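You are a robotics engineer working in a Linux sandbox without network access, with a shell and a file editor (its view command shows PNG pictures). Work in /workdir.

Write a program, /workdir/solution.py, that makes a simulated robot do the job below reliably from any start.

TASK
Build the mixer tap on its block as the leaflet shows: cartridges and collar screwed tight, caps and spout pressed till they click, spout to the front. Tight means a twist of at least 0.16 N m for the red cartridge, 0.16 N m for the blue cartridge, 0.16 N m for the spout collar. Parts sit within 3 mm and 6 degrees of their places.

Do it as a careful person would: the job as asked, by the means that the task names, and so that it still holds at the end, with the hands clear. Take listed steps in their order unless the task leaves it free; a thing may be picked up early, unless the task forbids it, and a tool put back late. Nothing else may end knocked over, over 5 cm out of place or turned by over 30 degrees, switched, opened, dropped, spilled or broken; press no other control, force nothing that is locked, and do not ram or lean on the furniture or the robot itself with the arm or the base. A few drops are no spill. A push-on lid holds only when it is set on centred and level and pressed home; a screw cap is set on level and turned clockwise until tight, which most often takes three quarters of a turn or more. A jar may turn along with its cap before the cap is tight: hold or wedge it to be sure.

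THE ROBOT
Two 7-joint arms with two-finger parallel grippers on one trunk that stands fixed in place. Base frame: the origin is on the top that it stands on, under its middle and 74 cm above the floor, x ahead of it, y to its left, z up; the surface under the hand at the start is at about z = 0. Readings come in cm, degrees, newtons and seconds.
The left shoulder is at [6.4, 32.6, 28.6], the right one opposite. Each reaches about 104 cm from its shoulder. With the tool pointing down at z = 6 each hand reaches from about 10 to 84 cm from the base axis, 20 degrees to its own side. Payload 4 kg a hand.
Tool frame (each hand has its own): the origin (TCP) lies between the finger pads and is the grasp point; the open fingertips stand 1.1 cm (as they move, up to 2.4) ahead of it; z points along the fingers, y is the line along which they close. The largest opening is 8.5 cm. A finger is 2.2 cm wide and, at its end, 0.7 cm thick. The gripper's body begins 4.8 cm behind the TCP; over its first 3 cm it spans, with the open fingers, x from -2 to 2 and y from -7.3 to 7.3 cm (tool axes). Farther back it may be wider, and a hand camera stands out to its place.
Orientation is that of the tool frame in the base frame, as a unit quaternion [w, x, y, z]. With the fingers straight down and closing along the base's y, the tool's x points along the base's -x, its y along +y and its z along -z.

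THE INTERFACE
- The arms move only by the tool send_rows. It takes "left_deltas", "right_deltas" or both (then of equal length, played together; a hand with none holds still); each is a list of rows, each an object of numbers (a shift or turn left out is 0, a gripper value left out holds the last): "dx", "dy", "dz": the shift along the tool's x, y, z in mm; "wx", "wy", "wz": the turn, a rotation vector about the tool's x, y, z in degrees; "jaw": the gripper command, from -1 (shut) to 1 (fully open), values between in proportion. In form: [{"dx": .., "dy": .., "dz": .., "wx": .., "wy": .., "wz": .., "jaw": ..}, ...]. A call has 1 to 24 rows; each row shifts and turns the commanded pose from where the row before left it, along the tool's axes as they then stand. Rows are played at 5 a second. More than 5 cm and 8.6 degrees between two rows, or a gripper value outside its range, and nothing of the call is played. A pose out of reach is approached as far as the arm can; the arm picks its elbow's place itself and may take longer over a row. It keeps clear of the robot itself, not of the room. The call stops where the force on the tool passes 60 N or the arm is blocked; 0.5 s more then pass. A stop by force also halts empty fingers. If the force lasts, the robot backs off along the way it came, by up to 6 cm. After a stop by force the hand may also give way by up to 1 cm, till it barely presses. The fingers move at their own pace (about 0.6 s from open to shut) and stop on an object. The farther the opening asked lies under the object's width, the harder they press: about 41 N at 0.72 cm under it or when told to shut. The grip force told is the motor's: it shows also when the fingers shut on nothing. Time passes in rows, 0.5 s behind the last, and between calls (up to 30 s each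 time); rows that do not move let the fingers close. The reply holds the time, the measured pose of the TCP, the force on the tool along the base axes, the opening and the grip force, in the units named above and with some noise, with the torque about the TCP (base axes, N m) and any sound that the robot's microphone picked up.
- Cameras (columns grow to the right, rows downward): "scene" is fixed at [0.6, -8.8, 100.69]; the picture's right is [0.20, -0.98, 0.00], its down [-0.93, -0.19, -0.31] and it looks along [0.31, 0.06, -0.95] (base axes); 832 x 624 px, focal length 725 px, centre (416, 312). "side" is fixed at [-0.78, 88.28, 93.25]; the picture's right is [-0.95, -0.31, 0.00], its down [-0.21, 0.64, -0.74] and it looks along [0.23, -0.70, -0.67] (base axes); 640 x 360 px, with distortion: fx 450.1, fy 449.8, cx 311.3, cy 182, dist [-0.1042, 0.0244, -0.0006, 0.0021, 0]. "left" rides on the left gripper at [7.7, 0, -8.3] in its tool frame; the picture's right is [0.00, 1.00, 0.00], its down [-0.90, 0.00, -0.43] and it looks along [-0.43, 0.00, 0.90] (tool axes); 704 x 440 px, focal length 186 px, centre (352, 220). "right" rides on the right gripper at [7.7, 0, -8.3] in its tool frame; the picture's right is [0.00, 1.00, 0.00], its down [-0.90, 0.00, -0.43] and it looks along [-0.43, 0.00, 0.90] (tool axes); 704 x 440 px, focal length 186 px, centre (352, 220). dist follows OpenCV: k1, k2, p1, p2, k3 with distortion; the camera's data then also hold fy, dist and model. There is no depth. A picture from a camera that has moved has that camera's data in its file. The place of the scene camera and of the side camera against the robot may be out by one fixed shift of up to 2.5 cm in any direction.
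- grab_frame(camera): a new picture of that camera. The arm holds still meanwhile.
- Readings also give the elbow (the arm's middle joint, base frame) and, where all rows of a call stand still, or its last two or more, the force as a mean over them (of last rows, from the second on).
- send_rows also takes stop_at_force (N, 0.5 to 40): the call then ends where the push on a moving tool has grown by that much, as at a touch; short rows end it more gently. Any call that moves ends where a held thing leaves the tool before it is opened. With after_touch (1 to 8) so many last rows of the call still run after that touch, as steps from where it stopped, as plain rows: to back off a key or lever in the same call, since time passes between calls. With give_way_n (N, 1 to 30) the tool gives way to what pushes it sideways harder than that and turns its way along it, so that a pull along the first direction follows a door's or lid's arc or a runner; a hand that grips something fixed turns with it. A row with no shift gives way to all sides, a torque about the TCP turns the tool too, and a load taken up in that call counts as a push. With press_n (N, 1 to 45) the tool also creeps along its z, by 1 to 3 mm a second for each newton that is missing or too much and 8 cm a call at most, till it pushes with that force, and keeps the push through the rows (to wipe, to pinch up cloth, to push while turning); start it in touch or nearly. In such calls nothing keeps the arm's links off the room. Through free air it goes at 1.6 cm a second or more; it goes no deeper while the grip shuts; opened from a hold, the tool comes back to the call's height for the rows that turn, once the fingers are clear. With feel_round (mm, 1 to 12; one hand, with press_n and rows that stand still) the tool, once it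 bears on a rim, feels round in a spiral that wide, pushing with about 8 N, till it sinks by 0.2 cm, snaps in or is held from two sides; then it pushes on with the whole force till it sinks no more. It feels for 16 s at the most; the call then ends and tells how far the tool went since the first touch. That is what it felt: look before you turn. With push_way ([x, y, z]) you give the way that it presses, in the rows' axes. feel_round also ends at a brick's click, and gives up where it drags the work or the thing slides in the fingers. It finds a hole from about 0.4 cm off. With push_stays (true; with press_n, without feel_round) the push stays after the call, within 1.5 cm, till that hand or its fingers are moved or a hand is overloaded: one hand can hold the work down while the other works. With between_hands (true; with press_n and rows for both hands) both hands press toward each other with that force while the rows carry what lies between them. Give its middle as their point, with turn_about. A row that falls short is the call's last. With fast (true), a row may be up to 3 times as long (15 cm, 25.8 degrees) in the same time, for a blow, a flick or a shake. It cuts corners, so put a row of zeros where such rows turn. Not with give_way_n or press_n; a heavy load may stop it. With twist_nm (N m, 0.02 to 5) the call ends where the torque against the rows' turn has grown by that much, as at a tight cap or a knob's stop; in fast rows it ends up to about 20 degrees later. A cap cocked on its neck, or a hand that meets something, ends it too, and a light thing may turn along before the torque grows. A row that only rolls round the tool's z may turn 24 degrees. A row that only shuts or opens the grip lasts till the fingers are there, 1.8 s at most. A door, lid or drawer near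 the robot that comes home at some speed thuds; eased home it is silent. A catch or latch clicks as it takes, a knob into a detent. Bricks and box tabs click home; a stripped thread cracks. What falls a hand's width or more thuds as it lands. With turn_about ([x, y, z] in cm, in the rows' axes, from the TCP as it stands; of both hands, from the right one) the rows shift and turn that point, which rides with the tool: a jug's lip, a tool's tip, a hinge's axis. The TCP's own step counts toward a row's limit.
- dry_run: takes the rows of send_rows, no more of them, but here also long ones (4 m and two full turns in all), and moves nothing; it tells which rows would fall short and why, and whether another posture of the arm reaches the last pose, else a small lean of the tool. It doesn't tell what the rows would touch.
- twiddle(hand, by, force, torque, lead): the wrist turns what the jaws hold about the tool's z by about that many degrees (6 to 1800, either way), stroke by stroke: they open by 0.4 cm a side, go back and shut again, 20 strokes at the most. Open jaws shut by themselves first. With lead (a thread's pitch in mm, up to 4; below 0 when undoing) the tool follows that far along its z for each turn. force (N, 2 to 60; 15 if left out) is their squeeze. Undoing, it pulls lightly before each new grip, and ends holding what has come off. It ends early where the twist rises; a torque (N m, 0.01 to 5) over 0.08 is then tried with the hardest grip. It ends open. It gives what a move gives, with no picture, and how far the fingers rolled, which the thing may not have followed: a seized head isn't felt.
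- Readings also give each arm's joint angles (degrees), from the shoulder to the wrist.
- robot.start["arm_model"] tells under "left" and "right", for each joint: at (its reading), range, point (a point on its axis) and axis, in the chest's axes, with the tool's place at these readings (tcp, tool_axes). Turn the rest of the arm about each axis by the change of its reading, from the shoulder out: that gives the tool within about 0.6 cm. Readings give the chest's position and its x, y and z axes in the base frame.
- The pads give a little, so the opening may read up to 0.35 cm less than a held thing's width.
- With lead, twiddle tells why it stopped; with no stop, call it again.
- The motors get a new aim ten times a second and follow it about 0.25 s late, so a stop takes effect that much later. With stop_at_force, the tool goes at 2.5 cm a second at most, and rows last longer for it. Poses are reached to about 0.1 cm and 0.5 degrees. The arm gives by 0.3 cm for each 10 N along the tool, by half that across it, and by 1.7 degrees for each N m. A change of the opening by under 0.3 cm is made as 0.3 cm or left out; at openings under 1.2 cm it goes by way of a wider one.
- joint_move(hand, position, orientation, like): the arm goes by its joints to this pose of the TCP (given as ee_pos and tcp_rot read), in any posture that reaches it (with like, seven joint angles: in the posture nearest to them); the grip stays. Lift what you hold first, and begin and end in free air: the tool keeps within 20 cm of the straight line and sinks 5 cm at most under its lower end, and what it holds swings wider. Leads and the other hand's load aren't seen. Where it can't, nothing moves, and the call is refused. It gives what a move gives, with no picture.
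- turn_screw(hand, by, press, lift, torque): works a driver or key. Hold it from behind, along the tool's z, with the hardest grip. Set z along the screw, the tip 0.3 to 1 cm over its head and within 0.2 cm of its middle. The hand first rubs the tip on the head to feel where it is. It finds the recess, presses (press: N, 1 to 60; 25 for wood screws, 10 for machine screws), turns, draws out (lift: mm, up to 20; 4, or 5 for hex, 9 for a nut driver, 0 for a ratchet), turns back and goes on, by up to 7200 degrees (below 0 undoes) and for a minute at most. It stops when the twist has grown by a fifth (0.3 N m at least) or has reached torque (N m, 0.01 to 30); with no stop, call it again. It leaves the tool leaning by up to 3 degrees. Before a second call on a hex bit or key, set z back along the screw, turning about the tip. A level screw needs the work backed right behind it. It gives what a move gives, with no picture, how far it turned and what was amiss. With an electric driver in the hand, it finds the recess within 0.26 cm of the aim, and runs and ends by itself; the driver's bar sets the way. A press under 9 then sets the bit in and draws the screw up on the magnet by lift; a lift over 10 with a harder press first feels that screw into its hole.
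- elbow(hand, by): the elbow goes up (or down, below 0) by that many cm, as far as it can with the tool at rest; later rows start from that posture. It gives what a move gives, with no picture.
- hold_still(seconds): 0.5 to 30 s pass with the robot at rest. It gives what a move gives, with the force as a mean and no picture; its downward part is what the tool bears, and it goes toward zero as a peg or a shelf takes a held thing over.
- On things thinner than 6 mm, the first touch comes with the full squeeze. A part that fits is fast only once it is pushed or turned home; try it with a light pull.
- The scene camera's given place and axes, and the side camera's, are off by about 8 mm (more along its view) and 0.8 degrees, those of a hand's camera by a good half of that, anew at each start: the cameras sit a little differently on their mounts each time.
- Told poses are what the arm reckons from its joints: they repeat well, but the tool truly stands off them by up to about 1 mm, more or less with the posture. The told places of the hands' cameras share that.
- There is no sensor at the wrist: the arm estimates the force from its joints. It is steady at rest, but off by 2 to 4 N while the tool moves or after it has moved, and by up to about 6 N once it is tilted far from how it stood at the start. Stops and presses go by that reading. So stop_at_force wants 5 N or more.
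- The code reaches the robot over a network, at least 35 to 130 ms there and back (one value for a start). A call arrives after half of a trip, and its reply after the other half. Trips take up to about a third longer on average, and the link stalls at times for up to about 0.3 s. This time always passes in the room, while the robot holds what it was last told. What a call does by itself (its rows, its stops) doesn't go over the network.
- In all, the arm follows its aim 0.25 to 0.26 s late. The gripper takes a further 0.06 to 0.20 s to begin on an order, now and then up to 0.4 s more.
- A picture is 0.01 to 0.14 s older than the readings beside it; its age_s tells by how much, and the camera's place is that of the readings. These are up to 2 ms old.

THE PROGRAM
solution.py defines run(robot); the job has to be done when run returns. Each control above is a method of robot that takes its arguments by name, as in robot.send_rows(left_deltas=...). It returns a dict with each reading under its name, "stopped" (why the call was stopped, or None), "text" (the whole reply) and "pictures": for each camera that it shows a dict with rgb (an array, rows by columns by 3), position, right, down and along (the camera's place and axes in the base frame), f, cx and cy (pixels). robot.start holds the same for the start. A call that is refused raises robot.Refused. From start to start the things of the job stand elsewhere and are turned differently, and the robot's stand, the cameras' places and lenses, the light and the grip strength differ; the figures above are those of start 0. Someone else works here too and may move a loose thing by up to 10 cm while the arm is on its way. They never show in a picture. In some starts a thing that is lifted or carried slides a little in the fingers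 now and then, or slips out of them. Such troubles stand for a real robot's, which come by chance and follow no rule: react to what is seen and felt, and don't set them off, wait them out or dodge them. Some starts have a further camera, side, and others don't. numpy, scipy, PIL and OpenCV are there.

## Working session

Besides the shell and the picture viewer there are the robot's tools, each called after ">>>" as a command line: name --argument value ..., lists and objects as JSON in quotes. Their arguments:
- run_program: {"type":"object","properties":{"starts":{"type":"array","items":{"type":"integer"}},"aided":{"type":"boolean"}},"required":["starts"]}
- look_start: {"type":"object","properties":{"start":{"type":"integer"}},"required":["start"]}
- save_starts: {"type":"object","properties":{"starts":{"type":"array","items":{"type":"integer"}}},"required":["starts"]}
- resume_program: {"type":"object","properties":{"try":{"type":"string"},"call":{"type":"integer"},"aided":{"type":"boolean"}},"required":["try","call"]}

Start 0 reads:
t: 0.0
left_ee_pos: [39.14, 24.11, 30.11]
left_tcp_rot: [0.002, 0.001, 1.0, 0.002]
left_contact_force: [0.0, 0.0, 0.0]
left_torque: [0.0, 0.0, 0.0]
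left_opening: 8.53
left_grasp_force: 0.1
left_joint angles: [135.6, -46.3, 70.3, 103.1, 43.3, 94.7, 111.5]
left_elbow: [28.11, 53.3, 58.09]
right_ee_pos: [44.11, -12.88, 25.98]
right_tcp_rot: [0.0, 0.0, 1.0, 0.0]
right_contact_force: [0.0, 0.0, 0.0]
right_torque: [0.0, 0.0, 0.0]
right_opening: 8.53
right_grasp_force: 0.0
right_joint angles: [2.6, 23.2, -36.1, 91.2, 14.3, 70.3, 138.7]
right_elbow: [22.29, -32.9, 67.41]
chest position: [-0.0, 0.0, 28.61]
chest axes: [[1.0, 0.0, 0.0], [0.0, 1.0, 0.0], [0.0, 0.0, 1.0]]
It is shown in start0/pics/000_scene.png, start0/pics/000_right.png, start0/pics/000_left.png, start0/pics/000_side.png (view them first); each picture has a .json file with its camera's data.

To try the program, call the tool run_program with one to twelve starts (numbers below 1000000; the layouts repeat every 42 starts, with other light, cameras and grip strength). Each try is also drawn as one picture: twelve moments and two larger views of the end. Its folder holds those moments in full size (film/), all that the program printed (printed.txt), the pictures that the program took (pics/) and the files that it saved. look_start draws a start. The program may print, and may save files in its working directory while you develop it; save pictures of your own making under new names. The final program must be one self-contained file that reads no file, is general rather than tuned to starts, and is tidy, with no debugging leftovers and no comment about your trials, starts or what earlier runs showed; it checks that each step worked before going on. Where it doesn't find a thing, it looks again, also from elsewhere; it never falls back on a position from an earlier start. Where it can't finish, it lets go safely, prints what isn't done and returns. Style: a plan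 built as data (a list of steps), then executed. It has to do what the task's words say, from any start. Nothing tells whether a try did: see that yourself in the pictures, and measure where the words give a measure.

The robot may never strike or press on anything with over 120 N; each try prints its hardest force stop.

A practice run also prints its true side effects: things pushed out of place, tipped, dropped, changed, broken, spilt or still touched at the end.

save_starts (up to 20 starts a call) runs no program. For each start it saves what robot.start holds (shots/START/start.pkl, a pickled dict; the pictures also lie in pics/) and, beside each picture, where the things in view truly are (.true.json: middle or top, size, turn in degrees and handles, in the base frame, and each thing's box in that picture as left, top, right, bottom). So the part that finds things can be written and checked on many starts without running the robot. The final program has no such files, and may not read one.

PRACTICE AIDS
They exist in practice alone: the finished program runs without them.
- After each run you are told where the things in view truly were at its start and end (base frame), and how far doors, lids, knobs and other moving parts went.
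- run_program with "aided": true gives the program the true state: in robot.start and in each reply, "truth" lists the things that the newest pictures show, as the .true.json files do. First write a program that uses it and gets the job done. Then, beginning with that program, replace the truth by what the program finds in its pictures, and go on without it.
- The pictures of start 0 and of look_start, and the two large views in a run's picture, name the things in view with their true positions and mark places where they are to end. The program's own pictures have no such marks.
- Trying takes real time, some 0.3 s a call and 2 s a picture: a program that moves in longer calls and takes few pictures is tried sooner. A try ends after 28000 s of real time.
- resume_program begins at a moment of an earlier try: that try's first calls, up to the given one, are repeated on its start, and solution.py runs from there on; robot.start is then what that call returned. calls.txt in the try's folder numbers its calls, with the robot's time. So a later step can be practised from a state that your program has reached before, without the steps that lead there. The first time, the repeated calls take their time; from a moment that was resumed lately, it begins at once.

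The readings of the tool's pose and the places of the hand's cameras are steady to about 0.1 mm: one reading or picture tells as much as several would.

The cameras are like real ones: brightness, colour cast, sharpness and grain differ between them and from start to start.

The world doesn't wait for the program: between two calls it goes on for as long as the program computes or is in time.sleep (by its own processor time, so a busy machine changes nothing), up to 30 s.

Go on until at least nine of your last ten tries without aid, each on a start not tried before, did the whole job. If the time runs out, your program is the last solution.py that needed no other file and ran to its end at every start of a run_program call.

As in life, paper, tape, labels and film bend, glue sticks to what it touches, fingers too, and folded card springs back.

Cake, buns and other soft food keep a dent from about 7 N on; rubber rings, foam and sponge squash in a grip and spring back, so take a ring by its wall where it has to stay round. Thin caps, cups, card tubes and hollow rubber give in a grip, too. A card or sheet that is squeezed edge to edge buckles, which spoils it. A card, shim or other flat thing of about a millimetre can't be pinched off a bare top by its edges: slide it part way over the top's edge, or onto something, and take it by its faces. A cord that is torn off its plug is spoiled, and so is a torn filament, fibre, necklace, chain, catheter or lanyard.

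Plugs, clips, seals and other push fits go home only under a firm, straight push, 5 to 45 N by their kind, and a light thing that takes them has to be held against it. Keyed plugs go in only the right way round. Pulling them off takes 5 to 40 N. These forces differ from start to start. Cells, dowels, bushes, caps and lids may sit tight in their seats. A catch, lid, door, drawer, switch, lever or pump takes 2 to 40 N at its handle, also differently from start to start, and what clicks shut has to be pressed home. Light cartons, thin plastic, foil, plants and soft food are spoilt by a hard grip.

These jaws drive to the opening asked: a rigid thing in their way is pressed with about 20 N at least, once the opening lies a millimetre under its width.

```bash
cd /workdir && ls -laR . | head -50 && cat start0/pics/*.json
```

```text
.:
total 16
drwxr-xr-x  4 agent agent 4096 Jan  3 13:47 .
drwxr-xr-x 22 root  root  4096 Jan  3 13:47 ..
drwxr-xr-x  2 agent agent 4096 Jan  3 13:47 pics
drwxr-xr-x  3 agent agent 4096 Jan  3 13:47 start0

./pics:
total 8
drwxr-xr-x 2 agent agent 4096 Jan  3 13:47 .
drwxr-xr-x 4 agent agent 4096 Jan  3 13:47 ..

./start0:
total 12
drwxr-xr-x 3 agent agent 4096 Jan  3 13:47 .
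drwxr-xr-x 4 agent agent 4096 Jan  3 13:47 ..
drwxr-xr-x 2 agent agent 4096 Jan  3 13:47 pics

./start0/pics:
total 1892
drwxr-xr-x 2 agent agent   4096 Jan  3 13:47 .
drwxr-xr-x 3 agent agent   4096 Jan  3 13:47 ..
-rw-r--r-- 1 agent agent    192 Jan  1  1970 000_left.json
-rw-r--r-- 1 agent agent 436721 Jan  1  1970 000_left.png
-rw-r--r-- 1 agent agent    193 Jan  1  1970 000_right.json
-rw-r--r-- 1 agent agent 461443 Jan  1  1970 000_right.png
-rw-r--r-- 1 agent agent    193 Jan  1  1970 000_scene.json
-rw-r--r-- 1 agent agent 709237 Jan  1  1970 000_scene.png
-rw-r--r-- 1 agent agent    273 Jan  1  1970 000_side.json
-rw-r--r-- 1 agent agent 297422 Jan  1  1970 000_side.png
{"position": [31.55, 24.16, 38.27], "right": [0.0018, 1.0, 0.0037], "down": [0.9005, -0.0032, 0.4348], "along": [0.4348, 0.0026, -0.9005], "f": 185.7, "cx": 352.0, "cy": 220.0, "age_s": 0.032}{"position": [36.44, -12.84, 34.24], "right": [-0.0005, 1.0, 0.0001], "down": [0.9023, 0.0004, 0.4311], "along": [0.4311, 0.0003, -0.9023], "f": 185.7, "cx": 352.0, "cy": 220.0, "age_s": 0.019}{"position": [0.6, -8.8, 100.69], "right": [0.1968, -0.9804, 0.0], "down": [-0.9308, -0.1868, -0.3141], "along": [0.3079, 0.0618, -0.9494], "f": 724.6, "cx": 416.0, "cy": 312.0, "age_s": 0.082}{"position": [-0.78, 88.28, 93.25], "right": [-0.9514, -0.308, 0.0], "down": [-0.2079, 0.6421, -0.7379], "along": [0.2272, -0.702, -0.6749], "f": 450.1, "cx": 311.3, "cy": 182.0, "fy": 449.8, "dist": [-0.1042, 0.0244, -0.0006, 0.0021, 0], "model": "radial", "age_s": 0.044}
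```

View /workdir/start0/pics/000_scene.png

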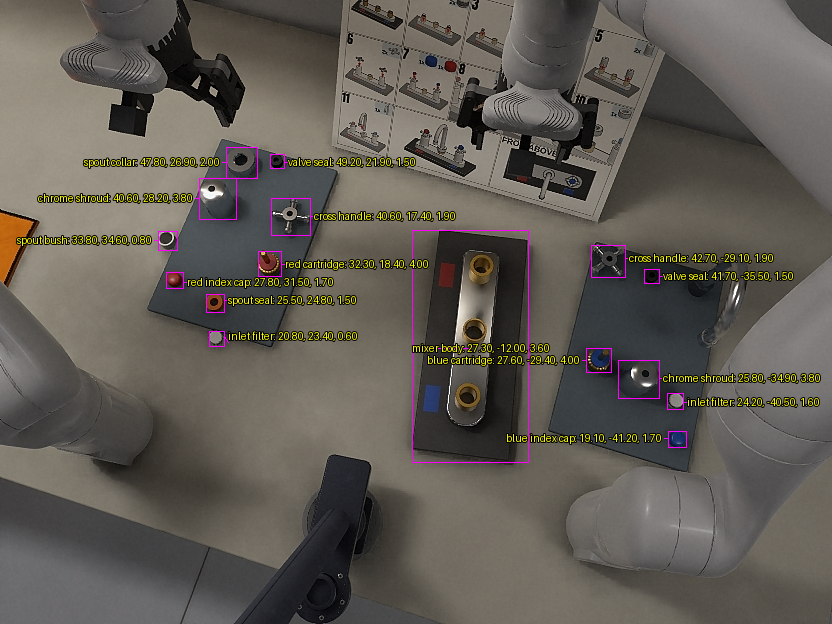

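View /workdir/start0/pics/000_right.png

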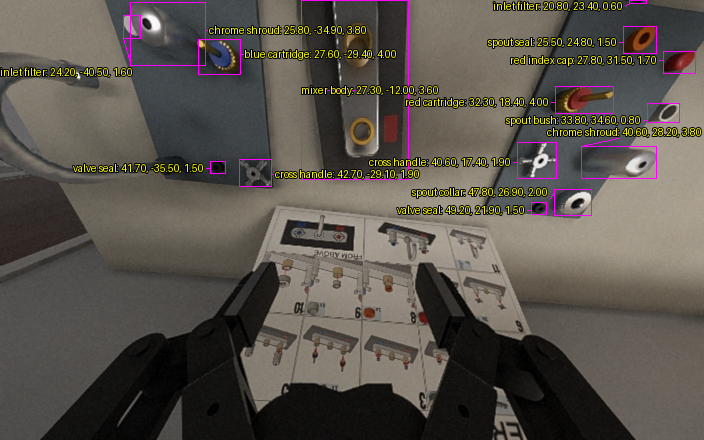

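View /workdir/start0/pics/000_left.png

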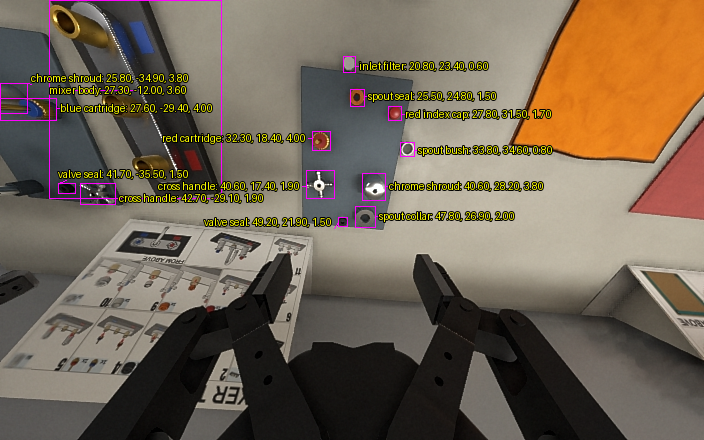

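View /workdir/start0/pics/000_side.png

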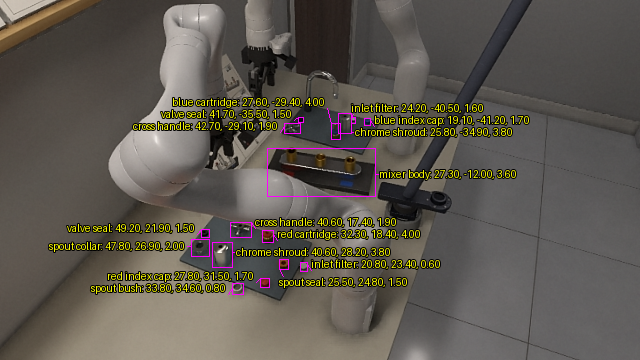

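>>> save_starts --starts '[0,1,2,3,4,5,6,7,8,9,10,11,12,13,14,15,16,17,18,19]'

```text
shots/0: start.pkl, pics/000_scene.true.json, pics/000_right.true.json, pics/000_left.true.json, pics/000_side.true.json
shots/1: start.pkl, pics/000_scene.true.json, pics/000_right.true.json, pics/000_left.true.json, pics/000_side.true.json
shots/2: start.pkl, pics/000_scene.true.json, pics/000_right.true.json, pics/000_left.true.json, pics/000_side.true.json
shots/3: start.pkl, pics/000_scene.true.json, pics/000_right.true.json, pics/000_left.true.json, pics/000_side.true.json
shots/4: start.pkl, pics/000_scene.true.json, pics/000_right.true.json, pics/000_left.true.json, pics/000_side.true.json
shots/5: start.pkl, pics/000_scene.true.json, pics/000_right.true.json, pics/000_left.true.json, pics/000_side.true.json
shots/6: start.pkl, pics/000_scene.true.json, pics/000_right.true.json, pics/000_left.true.json, pics/000_side.true.json
shots/7: start.pkl, pics/000_scene.true.json, pics/000_right.true.json, pics/000_left.true.json, pics/000_side.true.json
shots/8: start.pkl, pics/000_scene.true.json, pics/000_right.true.json, pics/000_left.true.json, pics/000_side.true.json
shots/9: start.pkl, pics/000_scene.true.json, pics/000_right.true.json, pics/000_left.true.json, pics/000_side.true.json
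shots/10: start.pkl, pics/000_scene.true.json, pics/000_right.true.json, pics/000_left.true.json, pics/000_side.true.json
shots/11: start.pkl, pics/000_scene.true.json, pics/000_right.true.json, pics/000_left.true.json, pics/000_side.true.json
shots/12: start.pkl, pics/000_scene.true.json, pics/000_right.true.json, pics/000_left.true.json, pics/000_side.true.json
shots/13: start.pkl, pics/000_scene.true.json, pics/000_right.true.json, pics/000_left.true.json, pics/000_side.true.json
shots/14: start.pkl, pics/000_scene.true.json, pics/000_right.true.json, pics/000_left.true.json, pics/000_side.true.json
shots/15: start.pkl, pics/000_scene.true.json, pics/000_right.true.json, pics/000_left.true.json, pics/000_side.true.json
shots/16: start.pkl, pics/000_scene.true.json, pics/000_right.true.json, pics/000_left.true.json, pics/000_side.true.json
shots/17: start.pkl, pics/000_scene.true.json, pics/000_right.true.json, pics/000_left.true.json, pics/000_side.true.json
shots/18: start.pkl, pics/000_scene.true.json, pics/000_right.true.json, pics/000_left.true.json, pics/000_side.true.json
shots/19: start.pkl, pics/000_scene.true.json, pics/000_right.true.json, pics/000_left.true.json, pics/000_side.true.json
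```

```bash
cd /workdir && ls -R shots | head -40; nproc; free -g; python3 -c "import sys, numpy, scipy, cv2, PIL; print(sys.version, numpy.__version__, scipy.__version__, cv2.__version__, PIL.__version__)"; pip list 2>/dev/null
```

```text
shots:
0
1
10
11
12
13
14
15
16
17
18
19
2
3
4
5
6
7
8
9

shots/0:
pics
start.pkl

shots/0/pics:
000_left.json
000_left.png
000_left.true.json
000_right.json
000_right.png
000_right.true.json
000_scene.json
000_scene.png
000_scene.true.json
000_side.json
000_side.png
000_side.true.json

2
               total        used        free      shared  buff/cache   available
Mem:               3           0           3           0           0           3
Swap:              0           0           0
3.13.15 (main, Aug  5 2026, 12:25:43) [GCC 15.3.0] 2.3.5 1.16.1 4.12.0 12.3.0
```

>>> save_starts --starts '[20,21,22,23,24,25,26,27,28,29,30,31,32,33,34,35,36,37,38,39]'

```text
shots/20: start.pkl, pics/000_scene.true.json, pics/000_right.true.json, pics/000_left.true.json, pics/000_side.true.json
shots/21: start.pkl, pics/000_scene.true.json, pics/000_right.true.json, pics/000_left.true.json, pics/000_side.true.json
shots/22: start.pkl, pics/000_scene.true.json, pics/000_right.true.json, pics/000_left.true.json, pics/000_side.true.json
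shots/23: start.pkl, pics/000_scene.true.json, pics/000_right.true.json, pics/000_left.true.json, pics/000_side.true.json
shots/24: start.pkl, pics/000_scene.true.json, pics/000_right.true.json, pics/000_left.true.json, pics/000_side.true.json
shots/25: start.pkl, pics/000_scene.true.json, pics/000_right.true.json, pics/000_left.true.json, pics/000_side.true.json
shots/26: start.pkl, pics/000_scene.true.json, pics/000_right.true.json, pics/000_left.true.json, pics/000_side.true.json
shots/27: start.pkl, pics/000_scene.true.json, pics/000_right.true.json, pics/000_left.true.json, pics/000_side.true.json
shots/28: start.pkl, pics/000_scene.true.json, pics/000_right.true.json, pics/000_left.true.json, pics/000_side.true.json
shots/29: start.pkl, pics/000_scene.true.json, pics/000_right.true.json, pics/000_left.true.json, pics/000_side.true.json
shots/30: start.pkl, pics/000_scene.true.json, pics/000_right.true.json, pics/000_left.true.json, pics/000_side.true.json
shots/31: start.pkl, pics/000_scene.true.json, pics/000_right.true.json, pics/000_left.true.json, pics/000_side.true.json
shots/32: start.pkl, pics/000_scene.true.json, pics/000_right.true.json, pics/000_left.true.json, pics/000_side.true.json
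shots/33: start.pkl, pics/000_scene.true.json, pics/000_right.true.json, pics/000_left.true.json, pics/000_side.true.json
shots/34: start.pkl, pics/000_scene.true.json, pics/000_right.true.json, pics/000_left.true.json, pics/000_side.true.json
shots/35: start.pkl, pics/000_scene.true.json, pics/000_right.true.json, pics/000_left.true.json, pics/000_side.true.json
shots/36: start.pkl, 
shots/37: start.pkl, pics/000_scene.true.json, pics/000_right.true.json, pics/000_left.true.json, pics/000_side.true.json
shots/38: start.pkl, pics/000_scene.true.json, pics/000_right.true.json, pics/000_left.true.json, pics/000_side.true.json
shots/39: start.pkl, pics/000_scene.true.json, pics/000_right.true.json, pics/000_left.true.json, pics/000_side.true.json
```

View /workdir/shots/0/pics/000_scene.png

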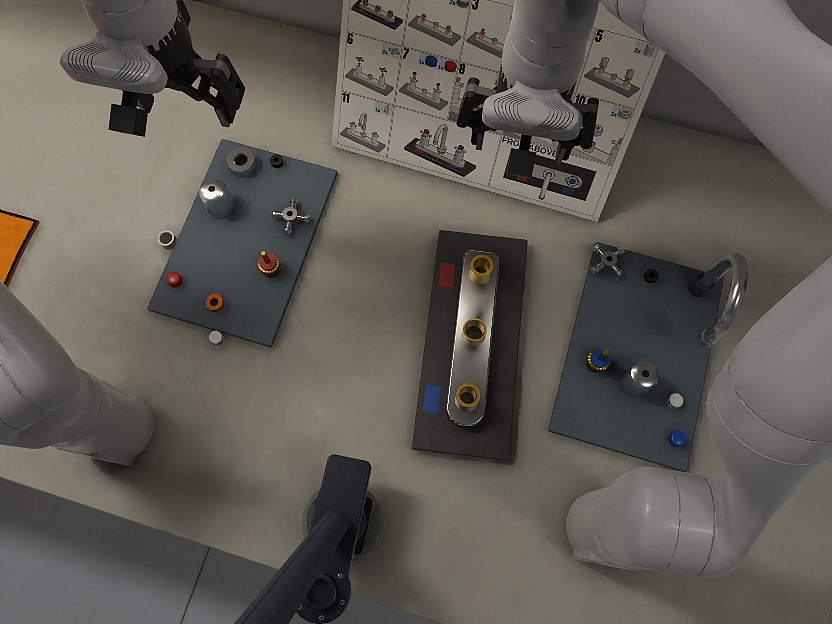

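>>> save_starts --starts '[40,41,36,78,42,43,44,45]'

```text
shots/40: start.pkl, pics/000_scene.true.json, pics/000_right.true.json, pics/000_left.true.json, pics/000_side.true.json
shots/41: start.pkl, pics/000_scene.true.json, pics/000_right.true.json, pics/000_left.true.json, pics/000_side.true.json
shots/36: start.pkl, 
shots/78: start.pkl, pics/000_scene.true.json, pics/000_right.true.json, pics/000_left.true.json, pics/000_side.true.json
shots/42: start.pkl, pics/000_scene.true.json, pics/000_right.true.json, pics/000_left.true.json, pics/000_side.true.json
shots/43: start.pkl, pics/000_scene.true.json, pics/000_right.true.json, pics/000_left.true.json, pics/000_side.true.json
shots/44: start.pkl, pics/000_scene.true.json, pics/000_right.true.json, pics/000_left.true.json, pics/000_side.true.json
shots/45: start.pkl, pics/000_scene.true.json, pics/000_right.true.json, pics/000_left.true.json, pics/000_side.true.json
```

```bash
cd /workdir && mkdir -p dev/out && cat > dev/sheet.py <<'EOF'
import sys, cv2, numpy as np, os
def sheet(files, cols, out, scale=1.0, labels=None):
    ims=[]
    for i,f in enumerate(files):
        im=cv2.imread(f) if isinstance(f,str) else f
        if im is None: im=np.zeros((100,100,3),np.uint8)
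        im=cv2.resize(im,None,fx=scale,fy=scale,interpolation=cv2.INTER_AREA if scale<1 else cv2.INTER_CUBIC)
        cv2.putText(im,labels[i] if labels else str(i),(5,18),0,0.6,(0,255,255),2)
        ims.append(im)
    h=max(i.shape[0] for i in ims); w=max(i.shape[1] for i in ims)
    rows=(len(ims)+cols-1)//cols
    S=np.zeros((rows*h,cols*w,3),np.uint8)
    for i,im in enumerate(ims):
        r,c=divmod(i,cols); S[r*h:r*h+im.shape[0],c*w:c*w+im.shape[1]]=im
    cv2.imwrite(out,S)
if __name__=='__main__':
    for k in range(4):
        ids=list(range(k*12,min(46,k*12+12)))
        sheet([f'shots/{i}/pics/000_scene.png' for i in ids],4,f'dev/out/sheet{k}.jpg',0.6,[str(i) for i in ids])
EOF
python3 dev/sheet.py; ls shots/36 shots/36/pics shots/78/pics; python3 -c "
import pickle
s=pickle.load(open('shots/36/start.pkl','rb'))
print(s.keys()); print(s['text']); print(s['pictures'].keys())"
```

```text
shots/36:
pics
start.pkl

shots/36/pics:
000_left.json
000_left.png
000_right.json
000_right.png
000_scene.json
000_scene.png
000_side.json
000_side.png

shots/78/pics:
000_left.json
000_left.png
000_left.true.json
000_right.json
000_right.png
000_right.true.json
000_scene.json
000_scene.png
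000_scene.true.json
000_side.json
000_side.png
000_side.true.json
dict_keys(['stopped', 'text', 't', 'left_ee_pos', 'left_tcp_rot', 'left_contact_force', 'left_torque', 'left_opening', 'left_grasp_force', 'left_joint angles', 'left_elbow', 'right_ee_pos', 'right_tcp_rot', 'right_contact_force', 'right_torque', 'right_opening', 'right_grasp_force', 'right_joint angles', 'right_elbow', 'chest position', 'chest axes', 'pictures', 'arm_model'])
t: 0.0
left_ee_pos: [40.25, 22.31, 30.58]
left_tcp_rot: [0.0, -0.001, 1.0, 0.0]
left_contact_force: [0.0, 0.0, 0.0]
left_torque: [0.0, 0.0, 0.0]
left_opening: 8.52
left_grasp_force: 0.1
left_joint angles: [-39.3, 34.9, -92.5, 96.9, 35.0, 85.8, 123.3]
left_elbow: [23.39, 48.82, 63.51]
right_ee_pos: [37.32, -4.66, 33.24]
right_tcp_rot: [-0.001, -0.001, 1.0, 0.0]
right_contact_force: [0.0, 0.0, 0.0]
right_torque: [0.0, 0.0, 0.0]
right_opening: 8.52
right_grasp_force: 0.0
right_joint angles: [36.4, 15.8, -7.5, 83.4, 2.0, 81.0, 136.1]
right_elbow: [15.52, -26.71, 69.1]
chest position: [0.0, -0.01, 28.59]
chest axes: [[1.0, 0.0004, 0.0], [-0.0004, 1.0, 0.0], [0.0, 0.0, 1.0]]
dict_keys(['scene', 'right', 'left', 'side'])
```

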